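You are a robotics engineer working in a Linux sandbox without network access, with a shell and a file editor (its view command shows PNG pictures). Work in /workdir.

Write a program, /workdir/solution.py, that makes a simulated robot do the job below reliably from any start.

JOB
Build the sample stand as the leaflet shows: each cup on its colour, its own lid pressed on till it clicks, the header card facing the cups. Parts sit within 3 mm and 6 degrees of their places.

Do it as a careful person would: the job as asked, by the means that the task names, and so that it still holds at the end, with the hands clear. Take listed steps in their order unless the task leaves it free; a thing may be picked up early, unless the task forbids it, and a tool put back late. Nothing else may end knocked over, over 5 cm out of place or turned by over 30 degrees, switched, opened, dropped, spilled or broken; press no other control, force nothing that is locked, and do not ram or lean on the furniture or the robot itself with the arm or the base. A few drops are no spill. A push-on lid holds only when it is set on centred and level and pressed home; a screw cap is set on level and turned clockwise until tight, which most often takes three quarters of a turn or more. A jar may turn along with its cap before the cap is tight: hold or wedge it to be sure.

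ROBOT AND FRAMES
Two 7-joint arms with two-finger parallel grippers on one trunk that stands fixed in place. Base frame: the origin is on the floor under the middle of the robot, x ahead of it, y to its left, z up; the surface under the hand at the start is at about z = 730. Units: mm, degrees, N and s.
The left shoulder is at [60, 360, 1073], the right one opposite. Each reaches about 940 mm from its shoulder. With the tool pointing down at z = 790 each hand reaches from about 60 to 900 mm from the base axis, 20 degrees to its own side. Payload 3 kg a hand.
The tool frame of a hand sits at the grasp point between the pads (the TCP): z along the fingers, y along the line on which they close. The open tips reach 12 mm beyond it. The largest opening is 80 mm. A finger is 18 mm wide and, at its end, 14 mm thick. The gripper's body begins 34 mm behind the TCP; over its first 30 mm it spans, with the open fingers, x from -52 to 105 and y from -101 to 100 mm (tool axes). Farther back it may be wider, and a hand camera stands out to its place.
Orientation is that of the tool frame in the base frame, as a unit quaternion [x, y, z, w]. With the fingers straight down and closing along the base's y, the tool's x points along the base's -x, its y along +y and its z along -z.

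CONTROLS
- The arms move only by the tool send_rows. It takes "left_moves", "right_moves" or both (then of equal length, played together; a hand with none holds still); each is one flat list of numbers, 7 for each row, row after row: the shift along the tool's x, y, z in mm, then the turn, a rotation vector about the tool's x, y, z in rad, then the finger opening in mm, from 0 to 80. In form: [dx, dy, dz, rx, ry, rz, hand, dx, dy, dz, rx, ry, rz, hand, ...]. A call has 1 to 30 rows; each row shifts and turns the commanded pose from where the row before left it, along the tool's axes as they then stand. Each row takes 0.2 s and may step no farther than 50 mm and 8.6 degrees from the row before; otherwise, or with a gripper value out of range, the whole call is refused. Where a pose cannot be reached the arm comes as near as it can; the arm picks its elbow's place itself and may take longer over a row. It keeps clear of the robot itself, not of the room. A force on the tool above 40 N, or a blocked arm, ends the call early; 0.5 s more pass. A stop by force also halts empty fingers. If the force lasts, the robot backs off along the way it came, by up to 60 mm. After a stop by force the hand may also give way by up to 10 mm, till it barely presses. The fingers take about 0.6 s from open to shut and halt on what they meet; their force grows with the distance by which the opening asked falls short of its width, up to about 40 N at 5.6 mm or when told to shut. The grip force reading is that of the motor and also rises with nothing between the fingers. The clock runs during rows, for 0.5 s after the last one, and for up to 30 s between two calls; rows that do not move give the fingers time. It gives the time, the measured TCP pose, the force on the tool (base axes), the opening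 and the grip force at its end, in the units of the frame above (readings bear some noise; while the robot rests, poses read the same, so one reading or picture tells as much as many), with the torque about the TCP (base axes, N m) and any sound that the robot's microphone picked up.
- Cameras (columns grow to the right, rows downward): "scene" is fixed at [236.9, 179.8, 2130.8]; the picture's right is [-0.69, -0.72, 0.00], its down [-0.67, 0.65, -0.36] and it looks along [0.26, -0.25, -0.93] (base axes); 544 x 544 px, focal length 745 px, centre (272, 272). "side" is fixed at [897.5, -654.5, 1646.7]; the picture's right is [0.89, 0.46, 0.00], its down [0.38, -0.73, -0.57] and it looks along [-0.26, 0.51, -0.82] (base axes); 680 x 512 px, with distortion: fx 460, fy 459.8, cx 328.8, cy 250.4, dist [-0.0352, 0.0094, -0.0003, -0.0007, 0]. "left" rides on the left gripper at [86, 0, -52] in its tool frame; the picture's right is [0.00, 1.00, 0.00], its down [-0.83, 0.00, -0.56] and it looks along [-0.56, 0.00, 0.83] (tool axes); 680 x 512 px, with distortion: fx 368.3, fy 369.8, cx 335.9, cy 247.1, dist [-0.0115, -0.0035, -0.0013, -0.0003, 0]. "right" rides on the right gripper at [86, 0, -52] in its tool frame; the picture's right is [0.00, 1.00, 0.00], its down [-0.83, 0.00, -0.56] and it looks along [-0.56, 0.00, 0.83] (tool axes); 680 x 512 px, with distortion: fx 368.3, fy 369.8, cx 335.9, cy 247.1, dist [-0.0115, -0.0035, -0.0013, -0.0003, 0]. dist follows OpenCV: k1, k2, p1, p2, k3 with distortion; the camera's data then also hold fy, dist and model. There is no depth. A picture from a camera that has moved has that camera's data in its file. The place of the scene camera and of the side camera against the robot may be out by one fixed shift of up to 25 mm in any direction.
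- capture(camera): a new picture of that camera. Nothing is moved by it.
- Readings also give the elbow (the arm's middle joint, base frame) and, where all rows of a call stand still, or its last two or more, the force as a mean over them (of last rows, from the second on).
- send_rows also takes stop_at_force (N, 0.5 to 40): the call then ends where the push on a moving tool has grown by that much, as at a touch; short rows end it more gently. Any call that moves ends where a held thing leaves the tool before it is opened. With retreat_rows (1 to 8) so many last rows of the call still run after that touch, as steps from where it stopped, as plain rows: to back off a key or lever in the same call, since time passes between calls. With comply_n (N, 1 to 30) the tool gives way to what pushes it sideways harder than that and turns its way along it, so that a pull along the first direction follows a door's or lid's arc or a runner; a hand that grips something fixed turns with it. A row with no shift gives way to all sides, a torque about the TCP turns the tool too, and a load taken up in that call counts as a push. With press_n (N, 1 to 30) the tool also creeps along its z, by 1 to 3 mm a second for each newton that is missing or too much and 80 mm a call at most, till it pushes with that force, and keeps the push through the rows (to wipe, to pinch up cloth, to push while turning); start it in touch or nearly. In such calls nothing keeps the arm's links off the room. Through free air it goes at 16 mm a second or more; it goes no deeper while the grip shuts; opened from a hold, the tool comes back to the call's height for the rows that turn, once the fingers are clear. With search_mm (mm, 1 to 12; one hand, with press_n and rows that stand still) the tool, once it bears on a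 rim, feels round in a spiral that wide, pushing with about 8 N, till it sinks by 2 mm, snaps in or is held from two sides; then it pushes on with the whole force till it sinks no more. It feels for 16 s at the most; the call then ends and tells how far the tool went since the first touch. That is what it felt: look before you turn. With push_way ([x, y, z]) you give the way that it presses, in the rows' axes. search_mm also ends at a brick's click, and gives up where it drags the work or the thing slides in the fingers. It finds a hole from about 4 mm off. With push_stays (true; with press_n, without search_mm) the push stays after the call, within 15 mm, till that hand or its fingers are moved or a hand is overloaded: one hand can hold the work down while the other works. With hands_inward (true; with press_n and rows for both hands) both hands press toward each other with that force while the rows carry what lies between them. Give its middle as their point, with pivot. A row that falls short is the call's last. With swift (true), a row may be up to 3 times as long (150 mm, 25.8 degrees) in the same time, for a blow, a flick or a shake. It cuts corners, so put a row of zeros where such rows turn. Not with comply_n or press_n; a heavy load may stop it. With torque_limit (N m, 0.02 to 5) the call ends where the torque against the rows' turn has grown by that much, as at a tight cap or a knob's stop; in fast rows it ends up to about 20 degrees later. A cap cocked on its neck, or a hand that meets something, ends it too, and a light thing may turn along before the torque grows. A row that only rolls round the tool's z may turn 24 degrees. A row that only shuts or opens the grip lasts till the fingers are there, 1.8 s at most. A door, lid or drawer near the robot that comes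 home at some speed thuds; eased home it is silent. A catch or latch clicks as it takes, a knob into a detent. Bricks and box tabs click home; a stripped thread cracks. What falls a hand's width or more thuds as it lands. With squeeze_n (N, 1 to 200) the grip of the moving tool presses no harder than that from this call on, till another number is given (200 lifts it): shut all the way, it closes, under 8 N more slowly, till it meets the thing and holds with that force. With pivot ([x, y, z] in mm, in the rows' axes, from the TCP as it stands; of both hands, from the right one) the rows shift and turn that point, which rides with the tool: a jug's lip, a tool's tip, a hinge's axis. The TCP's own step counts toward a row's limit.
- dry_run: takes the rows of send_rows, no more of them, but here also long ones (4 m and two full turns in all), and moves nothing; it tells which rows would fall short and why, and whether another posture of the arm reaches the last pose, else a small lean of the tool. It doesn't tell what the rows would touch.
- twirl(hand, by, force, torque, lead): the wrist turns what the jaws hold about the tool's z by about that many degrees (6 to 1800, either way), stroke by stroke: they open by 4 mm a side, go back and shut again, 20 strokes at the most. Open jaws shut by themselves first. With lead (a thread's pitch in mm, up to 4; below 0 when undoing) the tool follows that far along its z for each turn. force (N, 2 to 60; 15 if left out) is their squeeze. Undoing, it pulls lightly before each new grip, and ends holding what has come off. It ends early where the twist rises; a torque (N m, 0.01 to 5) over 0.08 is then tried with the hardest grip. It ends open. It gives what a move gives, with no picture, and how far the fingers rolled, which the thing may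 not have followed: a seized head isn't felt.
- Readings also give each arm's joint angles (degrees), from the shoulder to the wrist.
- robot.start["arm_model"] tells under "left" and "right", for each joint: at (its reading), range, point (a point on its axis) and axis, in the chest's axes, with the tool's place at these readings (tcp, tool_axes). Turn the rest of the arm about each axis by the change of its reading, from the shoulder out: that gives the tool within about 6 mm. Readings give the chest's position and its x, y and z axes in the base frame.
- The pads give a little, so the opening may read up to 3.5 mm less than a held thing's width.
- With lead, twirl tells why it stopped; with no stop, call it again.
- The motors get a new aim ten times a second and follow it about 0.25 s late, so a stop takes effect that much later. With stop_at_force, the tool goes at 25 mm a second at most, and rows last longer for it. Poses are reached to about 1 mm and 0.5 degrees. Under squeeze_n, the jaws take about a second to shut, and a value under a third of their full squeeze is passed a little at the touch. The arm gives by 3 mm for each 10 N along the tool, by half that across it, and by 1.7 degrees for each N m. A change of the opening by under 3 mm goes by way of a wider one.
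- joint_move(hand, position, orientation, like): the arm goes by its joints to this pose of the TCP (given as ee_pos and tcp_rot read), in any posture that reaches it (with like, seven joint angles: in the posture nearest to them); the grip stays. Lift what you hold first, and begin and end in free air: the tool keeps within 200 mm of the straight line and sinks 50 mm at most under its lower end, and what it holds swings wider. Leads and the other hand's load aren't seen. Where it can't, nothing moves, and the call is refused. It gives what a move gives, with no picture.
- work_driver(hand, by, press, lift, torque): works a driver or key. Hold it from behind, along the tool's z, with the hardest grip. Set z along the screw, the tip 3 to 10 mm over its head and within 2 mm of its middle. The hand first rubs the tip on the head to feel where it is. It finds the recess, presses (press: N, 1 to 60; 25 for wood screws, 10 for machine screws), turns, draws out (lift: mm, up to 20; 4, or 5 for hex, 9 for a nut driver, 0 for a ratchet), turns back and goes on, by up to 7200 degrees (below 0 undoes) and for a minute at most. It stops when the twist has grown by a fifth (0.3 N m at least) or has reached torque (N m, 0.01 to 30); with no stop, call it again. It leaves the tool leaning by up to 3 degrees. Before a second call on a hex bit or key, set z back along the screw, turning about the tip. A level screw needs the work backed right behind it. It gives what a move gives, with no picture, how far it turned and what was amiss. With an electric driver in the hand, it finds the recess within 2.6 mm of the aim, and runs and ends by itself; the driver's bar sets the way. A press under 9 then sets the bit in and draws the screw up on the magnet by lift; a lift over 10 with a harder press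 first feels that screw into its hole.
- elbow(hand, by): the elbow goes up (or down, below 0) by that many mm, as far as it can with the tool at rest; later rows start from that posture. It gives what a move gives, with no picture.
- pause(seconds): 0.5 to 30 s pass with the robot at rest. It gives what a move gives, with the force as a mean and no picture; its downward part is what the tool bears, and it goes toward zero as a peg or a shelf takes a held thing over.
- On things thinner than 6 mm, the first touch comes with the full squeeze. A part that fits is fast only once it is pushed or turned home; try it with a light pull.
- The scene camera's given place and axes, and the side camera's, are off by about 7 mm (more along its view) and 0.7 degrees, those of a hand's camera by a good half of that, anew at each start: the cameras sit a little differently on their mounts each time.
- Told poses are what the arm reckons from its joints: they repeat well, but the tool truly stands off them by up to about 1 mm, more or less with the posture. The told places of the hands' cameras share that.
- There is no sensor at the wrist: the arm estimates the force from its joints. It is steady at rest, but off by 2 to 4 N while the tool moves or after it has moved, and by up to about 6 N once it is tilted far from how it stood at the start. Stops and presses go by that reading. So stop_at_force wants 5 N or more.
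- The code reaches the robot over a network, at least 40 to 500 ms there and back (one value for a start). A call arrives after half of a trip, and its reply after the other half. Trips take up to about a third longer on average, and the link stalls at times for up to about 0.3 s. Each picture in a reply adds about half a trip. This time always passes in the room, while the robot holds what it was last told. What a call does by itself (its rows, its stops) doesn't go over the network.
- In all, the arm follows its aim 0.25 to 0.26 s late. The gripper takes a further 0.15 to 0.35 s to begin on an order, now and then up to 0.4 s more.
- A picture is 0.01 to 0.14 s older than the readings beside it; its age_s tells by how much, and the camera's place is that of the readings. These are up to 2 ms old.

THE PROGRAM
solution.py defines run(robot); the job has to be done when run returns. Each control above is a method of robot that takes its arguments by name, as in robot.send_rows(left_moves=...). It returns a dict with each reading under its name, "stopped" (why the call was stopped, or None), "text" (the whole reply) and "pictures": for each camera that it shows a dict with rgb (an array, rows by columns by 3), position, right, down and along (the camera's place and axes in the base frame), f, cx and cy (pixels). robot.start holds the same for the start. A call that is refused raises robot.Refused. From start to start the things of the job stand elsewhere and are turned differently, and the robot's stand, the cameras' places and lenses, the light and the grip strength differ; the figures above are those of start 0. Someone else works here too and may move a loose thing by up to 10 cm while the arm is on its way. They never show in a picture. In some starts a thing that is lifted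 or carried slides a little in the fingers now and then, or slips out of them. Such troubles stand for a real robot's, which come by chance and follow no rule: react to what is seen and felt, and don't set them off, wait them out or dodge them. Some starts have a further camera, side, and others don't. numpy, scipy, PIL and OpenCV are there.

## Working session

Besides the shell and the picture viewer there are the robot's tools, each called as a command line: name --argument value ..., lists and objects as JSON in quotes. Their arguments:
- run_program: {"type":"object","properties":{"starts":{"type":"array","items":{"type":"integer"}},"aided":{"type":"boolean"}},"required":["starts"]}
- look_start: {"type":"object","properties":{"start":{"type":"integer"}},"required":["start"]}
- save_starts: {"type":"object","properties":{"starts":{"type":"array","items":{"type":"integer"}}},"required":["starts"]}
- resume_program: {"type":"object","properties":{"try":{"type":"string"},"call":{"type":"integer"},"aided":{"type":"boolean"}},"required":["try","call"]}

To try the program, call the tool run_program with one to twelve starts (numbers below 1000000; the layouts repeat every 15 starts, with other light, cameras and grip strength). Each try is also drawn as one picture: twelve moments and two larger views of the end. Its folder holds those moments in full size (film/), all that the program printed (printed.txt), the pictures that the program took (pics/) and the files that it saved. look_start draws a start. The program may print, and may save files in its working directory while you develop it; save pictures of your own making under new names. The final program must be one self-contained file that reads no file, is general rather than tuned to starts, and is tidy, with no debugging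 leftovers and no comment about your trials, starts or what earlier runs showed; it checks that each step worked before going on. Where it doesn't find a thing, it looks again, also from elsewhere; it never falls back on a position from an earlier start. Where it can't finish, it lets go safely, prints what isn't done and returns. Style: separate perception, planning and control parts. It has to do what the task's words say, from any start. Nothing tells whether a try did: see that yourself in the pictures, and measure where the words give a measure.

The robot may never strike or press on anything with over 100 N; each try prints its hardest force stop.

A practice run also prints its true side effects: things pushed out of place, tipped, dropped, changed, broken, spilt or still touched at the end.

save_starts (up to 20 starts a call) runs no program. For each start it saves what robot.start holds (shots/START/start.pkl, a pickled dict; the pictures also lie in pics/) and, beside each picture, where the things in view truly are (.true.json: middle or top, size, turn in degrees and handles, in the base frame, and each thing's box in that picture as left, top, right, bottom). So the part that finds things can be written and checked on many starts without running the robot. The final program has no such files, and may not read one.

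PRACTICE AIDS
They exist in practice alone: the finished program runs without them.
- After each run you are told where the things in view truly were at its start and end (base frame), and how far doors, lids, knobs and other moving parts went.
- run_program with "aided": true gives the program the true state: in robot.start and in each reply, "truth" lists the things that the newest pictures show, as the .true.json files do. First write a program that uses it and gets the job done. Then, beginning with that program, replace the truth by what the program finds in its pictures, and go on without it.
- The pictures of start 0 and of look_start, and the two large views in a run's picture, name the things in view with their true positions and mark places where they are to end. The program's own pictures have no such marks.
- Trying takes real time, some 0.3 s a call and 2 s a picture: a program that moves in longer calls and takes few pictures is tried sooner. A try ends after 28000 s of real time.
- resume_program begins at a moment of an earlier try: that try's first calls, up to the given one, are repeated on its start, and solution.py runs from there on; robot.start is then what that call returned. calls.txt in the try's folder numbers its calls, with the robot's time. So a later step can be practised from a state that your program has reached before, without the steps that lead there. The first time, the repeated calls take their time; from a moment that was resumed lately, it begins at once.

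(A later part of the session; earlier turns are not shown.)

```bash
cd /workdir && wc -l src/*.py dev/*.py && cat src/a_geom.py src/b_parts.py
```

```text
   215 src/a_geom.py
   203 src/b_parts.py
   343 src/c_vision.py
   207 src/d_detect.py
   244 src/e_plan.py
   120 src/f_control.py
   177 src/g_job.py
    32 dev/colstat.py
  1509 dev/core.py
    43 dev/data.py
   100 dev/dimfit.py
   111 dev/dims.py
    43 dev/lib0.py
    45 dev/log.py
    10 dev/mos.py
    24 dev/rect.py
    12 dev/t1.py
    16 dev/t2.py
    11 dev/t3.py
     8 dev/t4.py
    12 dev/t5.py
    19 dev/t6.py
     9 dev/t6s.py
    30 dev/t7.py
    15 dev/tr.py
    23 dev/x1.py
  3581 total
"""Builds the cup sample stand: uprights, shelf, pegs, cups, lids and header card.

Units are mm, degrees, N and s. A pose is a 4 x 4 matrix in the robot's base frame.
"""
import itertools
from dataclasses import dataclass
from functools import cached_property

import cv2
import numpy as np
from scipy import ndimage
from scipy.spatial.transform import Rotation


# ======================================================================================
# Geometry
# ======================================================================================

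def shift(x=0.0, y=0.0, z=0.0):
    pose = np.eye(4)
    pose[:3, 3] = x, y, z
    return pose


def turn(axis, degrees):
    a, b = {'x': (1, 2), 'y': (2, 0), 'z': (0, 1)}[axis]
    c, s = np.cos(np.radians(degrees)), np.sin(np.radians(degrees))
    pose = np.eye(4)
    pose[a, a], pose[a, b], pose[b, a], pose[b, b] = c, -s, s, c
    return pose


def flat(x, y, z, yaw=0.0):
    return shift(x, y, z) @ turn('z', yaw)


def twist(v):
    """The pose of a shift v[:3] with a rotation vector v[3:] in degrees."""
    pose = shift(*v[:3])
    pose[:3, :3] = cv2.Rodrigues(np.radians(np.asarray(v[3:], float)))[0]
    return pose


def untwist(pose):
    return np.r_[pose[:3, 3], Rotation.from_matrix(pose[:3, :3]).as_rotvec(degrees=True)]


def inverse(pose):
    out = np.eye(4)
    out[:3, :3] = pose[:3, :3].T
    out[:3, 3] = -pose[:3, :3].T @ pose[:3, 3]
    return out


def apply(pose, points):
    return np.asarray(points, float) @ pose[:3, :3].T + pose[:3, 3]


def yaw_of(pose):
    return np.degrees(np.arctan2(pose[1, 0] - pose[0, 1], pose[0, 0] + pose[1, 1]))


def tilt_of(pose):
    return np.degrees(np.arccos(np.clip(pose[2, 2], -1, 1)))


def wrap(degrees, period=360.0):
    return (degrees + period / 2) % period - period / 2


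def gap(a, b):
    """Distance and angle between two poses."""
    v = untwist(inverse(a) @ b)
    return np.linalg.norm(v[:3]), np.linalg.norm(v[3:])


def ring(radius, z, count, x=0.0, y=0.0):
    angles = np.arange(count) * 2 * np.pi / count
    return np.c_[x + radius * np.cos(angles), y + radius * np.sin(angles), np.full(count, z)]


def lattice(xs, ys, zs):
    return np.array(list(itertools.product(xs, ys, zs)), float)


class Convex:
    """A convex solid: the points p with normals @ p <= offsets."""

    def __init__(self, normals, offsets, corners):
        self.normals, self.offsets = np.array(normals, float), np.array(offsets, float)
        self.corners = np.array(corners, float)

    @classmethod
    def box(cls, xs, ys, zs):
        lo, hi = np.array([sorted(xs), sorted(ys), sorted(zs)]).T
        return cls(np.r_[np.eye(3), -np.eye(3)], np.r_[hi, -lo], lattice(xs, ys, zs))

    @classmethod
    def cone(cls, x, y, zs, radii, outer=False, sides=24):
        """A cut cone as a prism, drawn inside the circle or, with outer, round it."""
        around = ring(1, 0, sides)[:, :2]
        r0, r1 = np.array(radii) * (1.0 if outer else np.cos(np.pi / sides))
        slope = (r1 - r0) / (zs[1] - zs[0])
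        scale = 1 / np.hypot(1, slope)
        normals = np.r_[np.c_[around, np.full(sides, -slope)] * scale, [[0, 0, 1], [0, 0, -1]]]
        offsets = np.r_[(around @ [x, y] + r0 - slope * zs[0]) * scale, zs[1], -zs[0]]
        corners = np.vstack([ring(r, z, sides, x, y) for r, z in zip(radii, zs)])
        return cls(normals, offsets, corners)

    def crossing(self, points, rays, grow):
        """The stretch of t in which points + t * rays lies in the solid, grown by so much."""
        room = self.offsets + grow - points @ self.normals.T
        rate = rays @ self.normals.T
        t = room / np.where(np.abs(rate) < 1e-9, 1e-9, rate)
        leaving = rate > -1e-9
        return np.where(leaving, -np.inf, t).max(1), np.where(leaving, t, np.inf).min(1)

    def distance(self, points):
        """A lower bound of the distance from the solid, below zero inside it."""
        return (points @ self.normals.T - self.offsets).max(-1)


class Shape:
    """A thing's solids with their hollows, and the edges and colours that a picture shows of it."""

    def __init__(self, spacing=2.0, period=360, stand=0.0):
        self.spacing, self.period, self.stand = spacing, period, stand
        self.solids, self.cones, self.tubes, self.patches, self.marks = [], [], [], [], []
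        self.points, self.tangents = np.zeros((0, 3)), np.zeros((0, 3))

    def paint(self, tint, spots, wanted=True):
        """Spots that show this tint or, if it is not wanted, anything else."""
        self.patches.append((tint, np.array(list(spots), float), wanted))

    def mark(self, tint, point, area):
        """A patch of colour by which the thing can be picked out."""
        self.marks.append((tint, np.array(point, float), area))

    def solid(self, body, *hollows):
        self.solids.append((body, hollows))

    def line(self, a, b):
        a, b = np.array(a, float), np.array(b, float)
        length = np.linalg.norm(b - a)
        count = max(2, int(length / self.spacing + 0.37))
        inset = min(1.2, length / 4) / length
        self.points = np.r_[self.points, a + np.linspace(inset, 1 - inset, count)[:, None] * (b - a)]
        self.tangents = np.r_[self.tangents, np.tile((b - a) / length, (count, 1))]

    def outline(self, xs, ys, zs):
        """The edges of a box, or of a rectangle where one of the spans is a single value."""
        for a, b in itertools.combinations(itertools.product(xs, ys, zs), 2):
            if np.count_nonzero(np.subtract(a, b)) == 1:
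                self.line(a, b)

    def circle(self, x, y, z, radius, count=48):
        self.points = np.r_[self.points, ring(radius, z, count, x, y)]
        self.tangents = np.r_[self.tangents, np.cross([0, 0, 1], ring(1, 0, count))]

    def cone(self, zs, radii, *hollows):
        self.solid(Convex.cone(0, 0, zs, radii), *hollows)
        self.cones.append((zs, radii))

    def tube(self, z, radius, thickness):
        """A rolled rim."""
        core = Shape()
        core.circle(0, 0, z, radius, 56)
        self.tubes.append((core, thickness))

    def edges(self, eye):
        """Edge points and tangents, with the silhouettes of round bodies as seen from the eye, and which
        of them belong to a rim: those run so that the bright rim is always on the same side."""
        points, tangents = [self.points], [self.tangents]
        for core, thickness in self.tubes:
            across = np.cross(core.tangents, eye - core.points)
            across *= thickness / np.linalg.norm(across, axis=1, keepdims=True)
            points += [core.points + across, core.points - across]
            tangents += [core.tangents, -core.tangents]
        first, last = len(self.points), sum(map(len, points))
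        for (z0, z1), (r0, r1) in self.cones:
            level = r0 + (r1 - r0) / (z1 - z0) * (eye[2] - z0)
            spread = np.arccos(np.clip(level / max(np.hypot(*eye[:2]), 1e-6), -1, 1))
            for angle in np.arctan2(eye[1], eye[0]) + np.array([spread, -spread]):
                a, b = (np.array([r * np.cos(angle), r * np.sin(angle), z]) for r, z in ((r0, z0), (r1, z1)))
                steps = np.linspace(0.15, 0.85, max(2, int((z1 - z0) / self.spacing + 0.37)))
                points.append(a + steps[:, None] * (b - a))
                tangents.append(np.tile((b - a) / np.linalg.norm(b - a), (len(steps), 1)))
        index = np.arange(sum(map(len, points)))
        return np.vstack(points), np.vstack(tangents), (index >= first) & (index < last)

    def faces(self, points, eye):
        """Which points on or by the shape the eye sees, and not at a grazing angle."""
        rays = (eye - points) / np.linalg.norm(eye - points, axis=1, keepdims=True)
        return ~self.hides(points, eye, -0.4) & (self.distance(points + 6 * rays) > 2.2)

    def hides(self, points, eye, grow=-0.08):
        """Which of the points (in the shape's frame) lie behind the shape for the eye."""
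        rays = eye - points
        hidden = np.zeros(len(points), bool)
        for body, hollows in self.solids:
            enter, leave = body.crossing(points, rays, grow)
            enter, leave = np.maximum(enter, 0), np.minimum(leave, 1)
            hit = np.flatnonzero((enter < leave) & ~hidden)
            for hollow in hollows:
                first, last = hollow.crossing(points[hit], rays[hit], -grow)
                hit = hit[(first > enter[hit]) | (last < leave[hit])]
            hidden[hit] = True
        return hidden

    def distance(self, points):
        return np.min([body.distance(points) for body, _ in self.solids], axis=0)

    def corners(self):
        return np.vstack([body.corners for body, _ in self.solids] + [core.points for core, _ in self.tubes])


# ======================================================================================
# The kit: each part's shape in its own frame, with z up from its underside
# ======================================================================================

COLOURS = ('yellow', 'green', 'red', 'blue', 'black')
DOT_X = dict(zip(COLOURS, (-132.15, -74.05, -11.25, 55.3, 124.6)))
DOT_RADIUS = dict(zip(COLOURS, (18.9, 20.7, 22.8, 23.4, 23.9)))
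HOLE_RADIUS = dict(zip(COLOURS, (18.1, 19.9, 22.0, 22.7, 23.3)))
CUP_HEIGHT = dict(zip(COLOURS, (42.0, 47.0, 50.0, 56.0, 64.0)))
CUP_RADIUS = dict(zip(COLOURS, (20.4, 22.7, 25.0, 26.4, 28.0)))
CUP_FOOT = dict(zip(COLOURS, (15.0, 16.85, 18.7, 19.5, 20.1)))
LID_RADIUS = dict(zip(COLOURS, (21.9, 24.2, 26.7, 27.9, 29.5)))
LID_HEIGHT, LID_SKIRT, LID_OVERLAP = 13.9, 5.2, 4.0
BASE_TOP, ROW_Y, MORTISE_X, MORTISE_FLOOR = 21.9, -6.95, 175.95, 11.0
SLOT_Y, SLOT_FLOOR = 34.1, 11.0
SHOULDER, UPRIGHT_HEIGHT, CROSS_HOLE_Z = 27.6, 54.7, 42.1
SHELF_THICKNESS = 8.8
SHELF_TOP = MORTISE_FLOOR + SHOULDER + SHELF_THICKNESS
PEG_SIDE, PEG_HALF = 8.8, 27.9
CARD_HEIGHT, CARD_BAND, CARD_SEAT = 114.5, 57.0, 6.1


def span(half, middle=0.0):
    return middle - half, middle + half


def base_shape():
    shape = Shape(4.0)
    pockets = [(span(9.5, x), span(24.5, ROW_Y), MORTISE_FLOOR) for x in span(MORTISE_X)]
    pockets.append((span(80.85), span(2.95, SLOT_Y), SLOT_FLOOR))
    shape.outline(span(197.85), span(46.85), (BASE_TOP,))
    for colour in COLOURS:
        shape.circle(DOT_X[colour], ROW_Y, BASE_TOP, DOT_RADIUS[colour])
        shape.paint(colour, ring(DOT_RADIUS[colour] - 5, BASE_TOP, 8, DOT_X[colour], ROW_Y))
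        if colour != 'black':
            shape.mark(colour, (DOT_X[colour], ROW_Y, BASE_TOP), np.pi * DOT_RADIUS[colour] ** 2)
    shape.paint('wood', lattice(range(-180, 181, 30), (-39, 25, 42), [BASE_TOP]))
    shape.spacing = 2.0
    for xs, ys, _ in pockets:
        shape.outline(xs, ys, (BASE_TOP,))
    shape.solid(Convex.box(span(197.85), span(46.85), (0, BASE_TOP)),
                *(Convex.box(xs, ys, (floor, BASE_TOP + 1)) for xs, ys, floor in pockets))
    return shape


def shelf_shape():
    shape = Shape(3.0)
    faces, through = (0, SHELF_THICKNESS), (-1, SHELF_THICKNESS + 1)
    shape.outline(span(194.85), span(28.9), faces)
    hollows = []
    for x in span(MORTISE_X):
        shape.outline(span(10.0, x), span(11.5), faces)
        hollows.append(Convex.box(span(10.0, x), span(11.5), through))
    for colour in COLOURS:
        for z in faces:
            shape.circle(DOT_X[colour], 0, z, HOLE_RADIUS[colour], 40)
        hollows.append(Convex.cone(DOT_X[colour], 0, through, [HOLE_RADIUS[colour]] * 2, outer=True))
        shape.mark('shaded mat', (DOT_X[colour], 0, SHELF_THICKNESS / 2), 0.9 * np.pi * HOLE_RADIUS[colour] ** 2)
    shape.solid(Convex.box(span(194.85), span(28.9), faces), *hollows)
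    webs = [-157, -104, -44, 22, 90, 157]
    shape.paint('shelf', lattice(webs, (-24, -12, 0, 12, 24), [SHELF_THICKNESS]))
    shape.paint('shelf', lattice(span(184), span(21), [SHELF_THICKNESS]))
    shape.paint('shelf', np.vstack([ring(HOLE_RADIUS[c] - 6, 6, 6, DOT_X[c]) for c in COLOURS]), False)
    shape.paint('shelf', np.r_[lattice(webs, span(37), [0]), lattice(span(205), (-15, 0, 15), [0])], False)
    return shape


def upright_shape():
    shape = Shape(1.8, 180)
    thick, foot, tenon = 8.8, 23.75, 10.85
    profile = [(-foot, 0), (foot, 0), (foot, SHOULDER), (tenon, SHOULDER), (tenon, UPRIGHT_HEIGHT),
               (-tenon, UPRIGHT_HEIGHT), (-tenon, SHOULDER), (-foot, SHOULDER)]
    for a, b in zip(profile, profile[1:] + profile[:1]):
        shape.line((-thick, *a), (thick, *a))
        for x in span(thick):
            shape.line((x, *a), (x, *b))
    for y in span(tenon):
        shape.outline(span(5.3), (y,), span(5.25, CROSS_HOLE_Z))
    shape.solid(Convex.box(span(thick), span(foot), (0, SHOULDER)))
    shape.solid(Convex.box(span(thick), span(tenon), (0, UPRIGHT_HEIGHT)),
                Convex.box(span(5.3), span(tenon + 1), span(5.25, CROSS_HOLE_Z)))
    shape.paint('wood', lattice(span(6.5), (-21, -15, 15, 21), [SHOULDER]))
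    shape.paint('wood', lattice(span(6.5), (-8, 0, 8), [UPRIGHT_HEIGHT]))
    shape.paint('wood', np.r_[lattice(span(thick), (-20, 0, 20), [5]), lattice(span(6), span(foot), [5])])
    shape.paint('table', np.r_[lattice(span(15), (-20, 0, 20), [0]), lattice(span(6), span(30), [0])])
    shape.mark('wood', (0, 0, 25), 1700)
    return shape


def peg_shape():
    shape = Shape(1.3, 180)
    half, nose, straight = PEG_SIDE / 2, 3.2, PEG_HALF - 3.1
    for x, z in itertools.product((-1, 1), repeat=2):
        shape.line((x * half, -straight, half + z * half), (x * half, straight, half + z * half))
        for y in (-1, 1):
            shape.line((x * half, y * straight, half + z * half), (x * nose, y * PEG_HALF, half + z * nose))
    for y in span(PEG_HALF):
        shape.outline(span(nose), (y,), span(nose, half))
    shape.solid(Convex.box(span(half), span(straight), (0, PEG_SIDE)))
    shape.solid(Convex.box(span(nose), span(PEG_HALF), span(nose, half)))
    shape.paint('peg', lattice(span(2), range(-24, 25, 6), [PEG_SIDE]))
    shape.paint('table', np.r_[lattice(span(11), (-24, -12, 0, 12, 24), [0]), lattice(span(2), span(34), [0])])
    shape.mark('peg', (0, 0, half), 620)
    return shape


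def cup_wall(colour, z):
    """The radius of a cup's wall at a height."""
    return np.interp(z, (0, CUP_HEIGHT[colour] - 2.5), (CUP_FOOT[colour], CUP_RADIUS[colour] - 1.4))


def cup_shape(colour):
    shape = Shape(2.5, 0)
    height, radius = CUP_HEIGHT[colour], CUP_RADIUS[colour]
    for z in (0, 0.355 * height, 0.662 * height):
        shape.circle(0, 0, z, cup_wall(colour, z), 40)
    shape.tube(height - 0.9, radius - 0.95, 0.95)
    shape.cone((0, height - 2.5), (CUP_FOOT[colour], cup_wall(colour, height)))
    shape.paint('paper', np.r_[ring(radius - 3.5, height, 16), ring(radius / 2, height, 6)])
    shape.paint('ink' if colour == 'black' else colour, ring(cup_wall(colour, 0.18 * height), 0.18 * height, 24))
    shape.paint('table', ring(radius + 8, 0, 16))
    shape.mark('paper', (0, 0, height - 2), np.pi * radius ** 2)
    return shape


def lid_shape(colour):
    shape = Shape(2.5, 0)
    radius = LID_RADIUS[colour]
    neck, crown = radius - 3.45, radius - 4.15
    for z, r in ((0, radius), (LID_SKIRT, radius), (LID_SKIRT, neck), (LID_HEIGHT, crown)):
        shape.circle(0, 0, z, r, 56)
    shape.cone((0, LID_SKIRT), (radius, radius))
    shape.cone((LID_SKIRT, LID_HEIGHT), (neck, crown))
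    shape.paint(colour, np.r_[ring(crown - 1.5, LID_HEIGHT, 16), ring(crown / 2, LID_HEIGHT, 6)])
    shape.paint('table', ring(radius + 6, 0, 16))
    shape.mark(colour, (0, 0, LID_HEIGHT / 2), np.pi * radius ** 2)
    return shape


def card_shape():
    """The header card; its print faces -y."""
    shape = Shape(3.0, stand=CARD_SEAT)
    size = span(79.7), span(2.5), (0, CARD_HEIGHT)
    shape.outline(*size)
    shape.line((-79.7, -2.5, CARD_BAND), (79.7, -2.5, CARD_BAND))
    shape.solid(Convex.box(*size))
    shape.paint('teal', lattice(range(-75, 76, 25), [-2.5], (CARD_BAND + 4, CARD_HEIGHT - 4)))
    shape.paint('pale', lattice(range(-75, 76, 25), [-2.5], (CARD_BAND - 5, 34)))
    shape.paint('teal', lattice(span(87), [-2.5], (65, 85, 105)), False)
    shape.paint('wood', lattice((-34, -17, 0, 17, 34), (-15, -8), [21 - CARD_SEAT]))
    shape.mark('teal', (0, -2.5, (CARD_BAND + CARD_HEIGHT) / 2), 11000)
    shape.mark('wood', (0, -14, 10), 3000)
    return shape


def holder_shape():
    """The wooden foot in which the card stands at first."""
    shape = Shape(2.5)
    blocks = [(span(25.0), (0, CARD_SEAT))] + [((side * 3.0, side * 19.0), (CARD_SEAT, 21.0)) for side in (-1, 1)]
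    for ys, zs in blocks:
        shape.outline(span(39.9), ys, zs)
        shape.solid(Convex.box(span(39.9), ys, zs))
    return shape


def finger_shape(opening):
    """The two fingers in the tool frame, with the edges that the hand's own camera sees."""
    shape = Shape(1.0)
    front, tip, heel = 9.6, 9.4, -4.8
    for side in (-1, 1):
        face, inner, back, outer = (side * (opening / 2 + y) for y in (-0.5, 2.5, 8.85, 13.6))
        shape.line((front, inner, tip), (front, back, tip))
        shape.line((front, back, tip - 1), (front, back, heel))
        shape.line((front, outer, tip - 2), (front, outer, heel))
        shape.line((-front, inner, heel), (-front, back, heel))
        shape.line((-front, back, heel), (front, back, heel))
        shape.solid(Convex.box(span(9.8), (face, outer + side), (heel - 0.5, 11)))
        shape.solid(Convex.box(span(11), (back - side, side * (opening / 2 + 27)), (-36, heel)))
    return shape



@dataclass(eq=False)
class Thing:
    """A part with the pose at which it was last seen, or None while that is not known."""
    kind: str
    shape: Shape
    colour: str = ''
    pose: np.ndarray = None
    seat: np.ndarray = None

    def __post_init__(self):
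        corners = self.shape.corners()
        self.centre = (corners.min(0) + corners.max(0)) / 2
        self.radius = np.linalg.norm(corners - self.centre, axis=1).max()

    def __str__(self):
        return f'{self.colour} {self.kind}'.strip()

    @property
    def middle(self):
        return apply(self.pose, self.centre)
```

```bash
cd /workdir && cat src/c_vision.py
```

```text
# ======================================================================================
# Perception: pictures, and fitting shapes to their edges
# ======================================================================================

FIXED = 1e-3

# Ranges of log(red / green), log(blue / green) and log(brightness), each less that of the table's mat.
TINTS = {
    'mat': ((-0.06, 0.055), (-0.07, 0.055), (-1.3, 0.5)),
    'shaded mat': ((-0.08, 0.10), (-0.09, 0.08), (-1.3, 0.5)),
    'side table': ((0.19, 0.27), (-0.085, -0.01), (-0.5, 0.7)),
    'wood': ((0.29, 0.70), (-0.50, -0.13), (-1.7, 1.0)),
    'shelf': ((0.16, 0.36), (-0.26, -0.03), (0.1, 1.3)),
    'peg': ((0.20, 0.64), (-0.14, 0.12), (-1.7, 0.1)),
    'paper': ((0.09, 0.27), (-0.03, 0.14), (-1.0, 1.3)),
    'pale': ((0.09, 0.27), (-0.10, 0.06), (-0.5, 1.3)),
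    'teal': ((-0.40, -0.06), (0.03, 0.30), (-2.0, -0.3)),
    'yellow': ((0.15, 0.60), (-2.00, -0.48), (-1.7, 1.3)),
    'green': ((-1.00, -0.16), (-0.80, -0.11), (-2.0, 0.8)),
    'red': ((0.70, 2.00), (-0.35, 0.25), (-2.0, 0.8)),
    'blue': ((-1.00, -0.08), (0.33, 1.20), (-2.0, 0.8)),
    'black': ((0.02, 0.27), (0.03, 0.26), (-3.0, -0.2)),
    'ink': ((-0.15, 0.27), (-0.15, 0.30), (-3.5, -1.05)),
}
BIT = {tint: 1 << index for index, tint in enumerate(TINTS)}
BIT['table'] = BIT['shaded mat'] | BIT['side table']


class Camera:
    """What is known of one hand's camera."""

    def __init__(self):
        self.mounts = []
        self.correction = np.eye(4)
        self.table_tint = None

    @property
    def told_mount(self):
        return twist(np.median(self.mounts, axis=0))


class Picture:
    """One picture of a hand camera."""

    def __init__(self, data, camera, tool, opening):
        self.camera, self.opening = camera, opening
        self.told = shift(*data['position'])
        self.told[:3, :3] = Rotation.from_matrix(np.array([data['right'], data['down'], data['along']]).T).as_matrix()
        camera.mounts.append(untwist(inverse(tool) @ self.told))
        self.tool = self.told @ inverse(camera.told_mount)
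        self.nudge = np.eye(4)
        self.focal = np.array([data['f'], data.get('fy', data['f'])])
        self.centre = np.array([data['cx'], data['cy']]) - 0.4
        self.distortion = np.array(data.get('dist', np.zeros(5)), float)
        self.rgb = np.asarray(data['rgb'])
        self.smooth = cv2.GaussianBlur(self.rgb.astype(np.float32), (0, 0), 0.8)
        self.size = np.array(self.rgb.shape[1::-1])
        self.grain = np.median(np.linalg.norm(self.smooth[::4, 1:] - self.smooth[::4, :-1], axis=2))
        self.fingers = finger_shape(opening)

    @property
    def pose(self):
        return self.told @ self.nudge @ self.camera.correction

    @property
    def eye(self):
        return self.pose[:3, 3]

    @property
    def hand(self):
        """The pose of the tool that carries the camera."""
        return self.told @ self.nudge @ inverse(self.told) @ self.tool

    def project(self, points):
        """Pixels of points in the base frame, and whether they lie in the picture."""
        local = apply(inverse(self.pose), points)
        depth = np.maximum(local[..., 2], 1.0)
        x, y = (np.clip(local[..., i] / depth, -1.5, 1.5) for i in (0, 1))
        k1, k2, p1, p2, k3 = self.distortion
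        r2 = x * x + y * y
        radial = 1 + r2 * (k1 + r2 * (k2 + r2 * k3))
        bent = np.stack([x * radial + 2 * p1 * x * y + p2 * (r2 + 2 * x * x),
                         y * radial + p1 * (r2 + 2 * y * y) + 2 * p2 * x * y], -1)
        pixels = bent * self.focal + self.centre
        return pixels, (local[..., 2] > 20) & np.all((pixels > 4) & (pixels < self.size - 5), axis=-1)

    def on_level(self, pixels, z):
        """Where the rays through these pixels meet a level plane."""
        matrix = np.array([[self.focal[0], 0, self.centre[0]], [0, self.focal[1], self.centre[1]], [0, 0, 1]])
        plain = cv2.undistortPoints(np.array(pixels, float).reshape(-1, 1, 2), matrix, self.distortion)[:, 0]
        rays = np.c_[plain, np.ones(len(plain))] @ self.pose[:3, :3].T
        return self.eye + rays * (z - self.eye[2]) / np.minimum(rays[:, 2:], -1e-3)

    @cached_property
    def hues(self):
        red, green, blue = cv2.split(cv2.GaussianBlur(self.smooth, (0, 0), 1.0) + 4)
        return np.log(np.dstack([red / green, blue / green, (red + green + blue) / 3]))

    @cached_property
    def tints(self):
        """For each pixel, one bit for each tint that it may be."""
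        hues = self.hues - self.camera.table_tint.astype(np.float32)
        bits = np.zeros(self.rgb.shape[:2], np.uint16)
        for tint, ranges in TINTS.items():
            bits[cv2.inRange(hues, *np.array(ranges).T) > 0] |= BIT[tint]
        return bits

    def silhouette(self, pairs):
        """The pixels that these (shape, pose) pairs take up."""
        mask = np.zeros(self.rgb.shape[:2], np.uint8)
        for shape, pose in pairs:
            for body, _ in shape.solids:
                corners = apply(pose, body.corners)
                if apply(inverse(self.pose), corners)[:, 2].max() > 20:
                    cv2.fillConvexPoly(mask, cv2.convexHull(self.project(corners)[0].round().astype(np.int32)), 1)
        return cv2.dilate(mask, np.ones((5, 5), np.uint8)) > 0

    def covered(self, points, others, grow=0.6):
        """Which points lie behind the fingers or behind other (shape, pose) pairs."""
        hidden = np.zeros(len(points), bool)
        for shape, pose in [(self.fingers, self.hand), *others]:
            into = inverse(pose)
            free = np.flatnonzero(~hidden)
            hidden[free] = shape.hides(apply(into, points[free]), apply(into, self.eye), grow)
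        return hidden


def lookup(image, pixels):
    columns, rows = (np.clip(pixels[..., i].round().astype(int), 0, image.shape[1 - i] - 1) for i in (0, 1))
    return image[rows, columns]


def sample(image, pixels):
    pixels = np.asarray(pixels, np.float32)
    flat_pixels = pixels.reshape(-1, 2)
    padded = np.resize(flat_pixels, (-(-len(flat_pixels) // 1024), 1024, 2))
    values = cv2.remap(image, padded, None, cv2.INTER_LINEAR, borderMode=cv2.BORDER_REPLICATE)
    return values.reshape(-1, *image.shape[2:])[:len(flat_pixels)].reshape(pixels.shape[:-1] + image.shape[2:])


class Outline:
    """The edge points of a shape that a picture should show."""

    def __init__(self, picture, shape, pose, others=(), own_fingers=False):
        self.picture = picture
        eye = apply(inverse(pose), picture.eye)
        points, tangents, rims = shape.edges(eye)
        keep = np.flatnonzero(picture.project(apply(pose, points))[1])
        if not own_fingers:
            keep = keep[~shape.hides(points[keep], eye)]
            keep = keep[~picture.covered(apply(pose, points[keep]), others)]
        self.points, self.tangents, self.rims = points[keep], tangents[keep], rims[keep]

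    def __len__(self):
        return len(self.points)

    def place(self, pose):
        """The points in the base frame, their pixels, and the edges' normals in the picture."""
        points = apply(pose, self.points)
        pixels = self.picture.project(points)[0]
        along = self.picture.project(points + 0.2 * self.tangents @ pose[:3, :3].T)[0] - pixels
        along /= np.linalg.norm(along, axis=1, keepdims=True) + 1e-9
        return points, pixels, np.c_[-along[:, 1], along[:, 0]]

    def match(self, pose, reach):
        """Looks across each edge, so many pixels to either side, for the edge in the picture."""
        picture = self.picture
        points, pixels, normals = self.place(pose)
        steps = np.arange(-reach - 1, reach + 1.01, 0.5)
        across = pixels[:, None] + steps[:, None] * normals[:, None]
        along = np.c_[normals[:, 1], -normals[:, 0]][:, None]
        profile = np.mean([sample(picture.smooth, across + k * along) for k in (-1.6, 0, 1.6)], axis=0)
        change = profile[:, 2:] - profile[:, :-2]
        slope = np.linalg.norm(change, axis=2) * ~(self.rims[:, None] & (change.sum(2) > 0))
        steps = steps[1:-1]
        peaks = np.zeros_like(slope)
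        peaks[:, 1:-1] = slope[:, 1:-1] * ((slope[:, 1:-1] >= slope[:, 2:]) & (slope[:, 1:-1] > slope[:, :-2]))
        floor = 1.3 * picture.grain + 0.012 * profile.mean((1, 2))
        contrast = np.maximum(peaks / floor[:, None] - 1, 0)
        best = np.argmax(np.sqrt(np.minimum(contrast, 8)) * np.exp(-(steps / reach) ** 2), axis=1)
        rows, best = np.arange(len(best)), best.clip(1, len(steps) - 2)
        before, peak, after = (slope[rows, best + k] for k in (-1, 0, 1))
        error = steps[best] + np.clip(0.25 * (before - after) / np.minimum(before - 2 * peak + after, -1e-6), -0.3, 0.3)
        certainty = np.clip(contrast[rows, best] / 2, 0, 1)

        local = apply(inverse(picture.pose), points)
        scaled = normals * picture.focal / local[:, 2:]
        pull = np.c_[scaled, -(scaled * local[:, :2]).sum(1) / local[:, 2]] @ picture.pose[:3, :3].T
        weight = certainty / (1 + (error / (0.25 * reach)) ** 2) ** 2
        return Matches(points, pull, error, weight, (certainty > 0.15) & (np.abs(error) < 1.0))


@dataclass
class Matches:
    """Edge points with their offsets in pixels, and the pixels per mm by which a shift moves them."""
    points: np.ndarray
    pull: np.ndarray
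    error: np.ndarray
    weight: np.ndarray
    hit: np.ndarray

    def jacobian(self, frame):
        """How the offsets answer to a small twist of the points in this frame."""
        pull = self.pull @ frame[:3, :3]
        return np.c_[pull, np.radians(np.cross(apply(inverse(frame), self.points), pull))]


@dataclass
class Fit:
    pose: np.ndarray
    agreement: float
    points: int

    def good(self, agreement=0.55, points=25):
        return self.agreement >= agreement and self.points >= points


def edge_score(outline, pose, moves):
    """How well the outline lies on the picture's edges after each of these shifts."""
    picture = outline.picture
    points, pixels, normals = outline.place(pose)
    pick = slice(None, None, max(1, len(points) // 160))
    points, pixels, normals, rims = points[pick], pixels[pick], normals[pick], outline.rims[pick]
    rates = np.stack([picture.project(points + axis)[0] - pixels for axis in np.eye(3)])
    moved = pixels + np.tensordot(moves, rates, 1)
    ahead, behind = sample(picture.smooth, moved + 1.2 * normals), sample(picture.smooth, moved - 1.2 * normals)
    floor = 4 * picture.grain + 0.06 * (ahead + behind).mean(-1)
    step = np.linalg.norm(ahead - behind, axis=-1) / floor * ~(rims & ((ahead - behind).sum(-1) > 0))
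    return (step ** 2 / (1 + step ** 2)).mean(1) * len(outline)


def grid(reach, step, axes=np.eye(3)[:2]):
    ticks = np.arange(-reach, reach + step / 2, step)
    return np.array(list(itertools.product(ticks, repeat=len(axes)))) @ axes


def snap(shape, poses, pictures, moves, others=()):
    """Of these poses, each with each of the shifts, the one that fits the pictures best."""
    best, best_score = poses[0], -1.0
    for pose in poses:
        outlines = [o for o in (Outline(p, shape, pose, others) for p in pictures) if len(o) > 8]
        if outlines:
            scores = sum(edge_score(o, pose, moves) for o in outlines) / (sum(map(len, outlines)) + 10)
            if scores.max() > best_score:
                best, best_score = shift(*moves[scores.argmax()]) @ pose, scores.max()
    return best


def refine(shape, pose, pictures, spread, others=(), reaches=(5, 3.5, 2.5, 2, 2), frame=None):
    """Fits a pose to the pictures' edges. The spread (mm and degrees, in the frame, by default the
    shape's own) is how far each of its six freedoms is expected to be off."""
    frame = pose if frame is None else frame
    stiffness, change = 1 / np.square(spread), np.zeros(6)
    fitted, matches = pose, []
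    for index, reach in enumerate(reaches):
        if index in (0, 2):
            outlines = [o for o in (Outline(p, shape, fitted, others) for p in pictures) if len(o) > 8]
        if not outlines:
            return Fit(pose, 0.0, 0)
        normal, drive = np.diag(stiffness), -stiffness * change
        matches = [outline.match(fitted, reach) for outline in outlines]
        for match in matches:
            jacobian = match.jacobian(frame @ twist(change))
            normal = normal + jacobian.T @ (jacobian * match.weight[:, None])
            drive = drive + jacobian.T @ (match.weight * match.error)
        change = change + np.linalg.solve(normal, drive)
        fitted = frame @ twist(change) @ inverse(frame) @ pose
    hits = np.concatenate([match.hit for match in matches])
    return Fit(fitted, hits.mean(), len(hits))


def calibrate_on_fingers(camera, pictures):
    """Finds the camera's shift on its mount from where its pictures show the fingers."""
    camera.correction = np.eye(4)
    for reach, step in ((12, 0.8), (0.8, 0.2)):
        moves = grid(reach, step, np.eye(3))
        score = 0
        for picture in pictures:
            outline = Outline(picture, picture.fingers, picture.hand, own_fingers=True)
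            score = score + edge_score(outline, picture.hand, -moves @ picture.pose[:3, :3].T)
        camera.correction = camera.correction @ shift(*moves[np.argmax(score)])


def adjust(pictures, things, reaches=(6, 4, 3, 2, 2)):
    """Fits the cameras' mounts, the things on the table and the table's height to all pictures at once.
    Returns the change of that height."""
    cameras = list({id(p.camera): p.camera for p in pictures}.values())
    spreads = ([[5, 5, 5, 0.6, 0.6, 0.6]] * len(cameras) + [[0.35, 0.35, 0.35, 0.04, 0.04, 0.04]] * len(pictures)
               + [[5, 5, FIXED, FIXED, FIXED, 5]] * len(things) + [[FIXED, FIXED, 5, FIXED, FIXED, FIXED]])
    stiffness = 1 / np.square(np.ravel(spreads))
    slot = {id(item): 6 * i + np.arange(6) for i, item in enumerate([*cameras, *pictures, *things, None])}
    change = np.zeros(len(stiffness))
    for item in cameras:
        change[slot[id(item)]] = untwist(item.correction)
    for item in pictures:
        change[slot[id(item)]] = untwist(item.nudge)
    for index, reach in enumerate(reaches):
        if index in (0, 2):
            outlines = [(None, Outline(p, p.fingers, p.hand, own_fingers=True)) for p in pictures]
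            outlines += [(t, Outline(p, t.shape, t.pose, blockers(p, t.shape, t.pose, things, t)))
                         for p in pictures for t in things if p.project(t.pose[:3, 3])[1] or t.radius > 100]
        normal, drive = np.diag(stiffness), -stiffness * change
        for thing, outline in outlines:
            picture = outline.picture
            if len(outline) < 12:
                continue
            match = outline.match(picture.hand if thing is None else thing.pose, reach)
            blocks = [(picture.camera, -match.jacobian(picture.pose))]
            if thing is not None:
                blocks += [(picture, -match.jacobian(picture.told)), (thing, match.jacobian(thing.pose)),
                           (None, match.jacobian(np.eye(4)))]
            columns = np.concatenate([slot[id(item)] for item, _ in blocks])
            jacobian = np.hstack([block for _, block in blocks])
            weight = match.weight * min(1.0, 150 / len(outline)) * (0.3 if thing is None else 1.0)
            normal[np.ix_(columns, columns)] += jacobian.T @ (jacobian * weight[:, None])
            drive[columns] += jacobian.T @ (weight * match.error)
        step = np.linalg.solve(normal, drive)
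        change += step
        for item in cameras:
            item.correction = item.correction @ twist(step[slot[id(item)]])
        for item in pictures:
            item.nudge = item.nudge @ twist(step[slot[id(item)]])
        for item in things:
            item.pose = shift(z=step[-4]) @ item.pose @ twist(step[slot[id(item)]])
    return change[-4]


def blockers(picture, shape, pose, things, itself=None):
    """The (shape, pose) pairs of those things that may stand between the camera and a shape."""
    corners = shape.corners()
    middle = apply(pose, corners.mean(0)) - picture.eye
    distance = np.linalg.norm(middle)
    spread = np.arctan2(np.linalg.norm(corners - corners.mean(0), axis=1).max(), distance)
    found = []
    for thing in things:
        if thing is not itself and thing.pose is not None:
            other = thing.middle - picture.eye
            angle = np.arccos(np.clip(other @ middle / np.linalg.norm(other) / distance, -1, 1))
            if angle < spread + np.arcsin(min(1.0, thing.radius / np.linalg.norm(other))):
                found.append((thing.shape, thing.pose))
    return found
```

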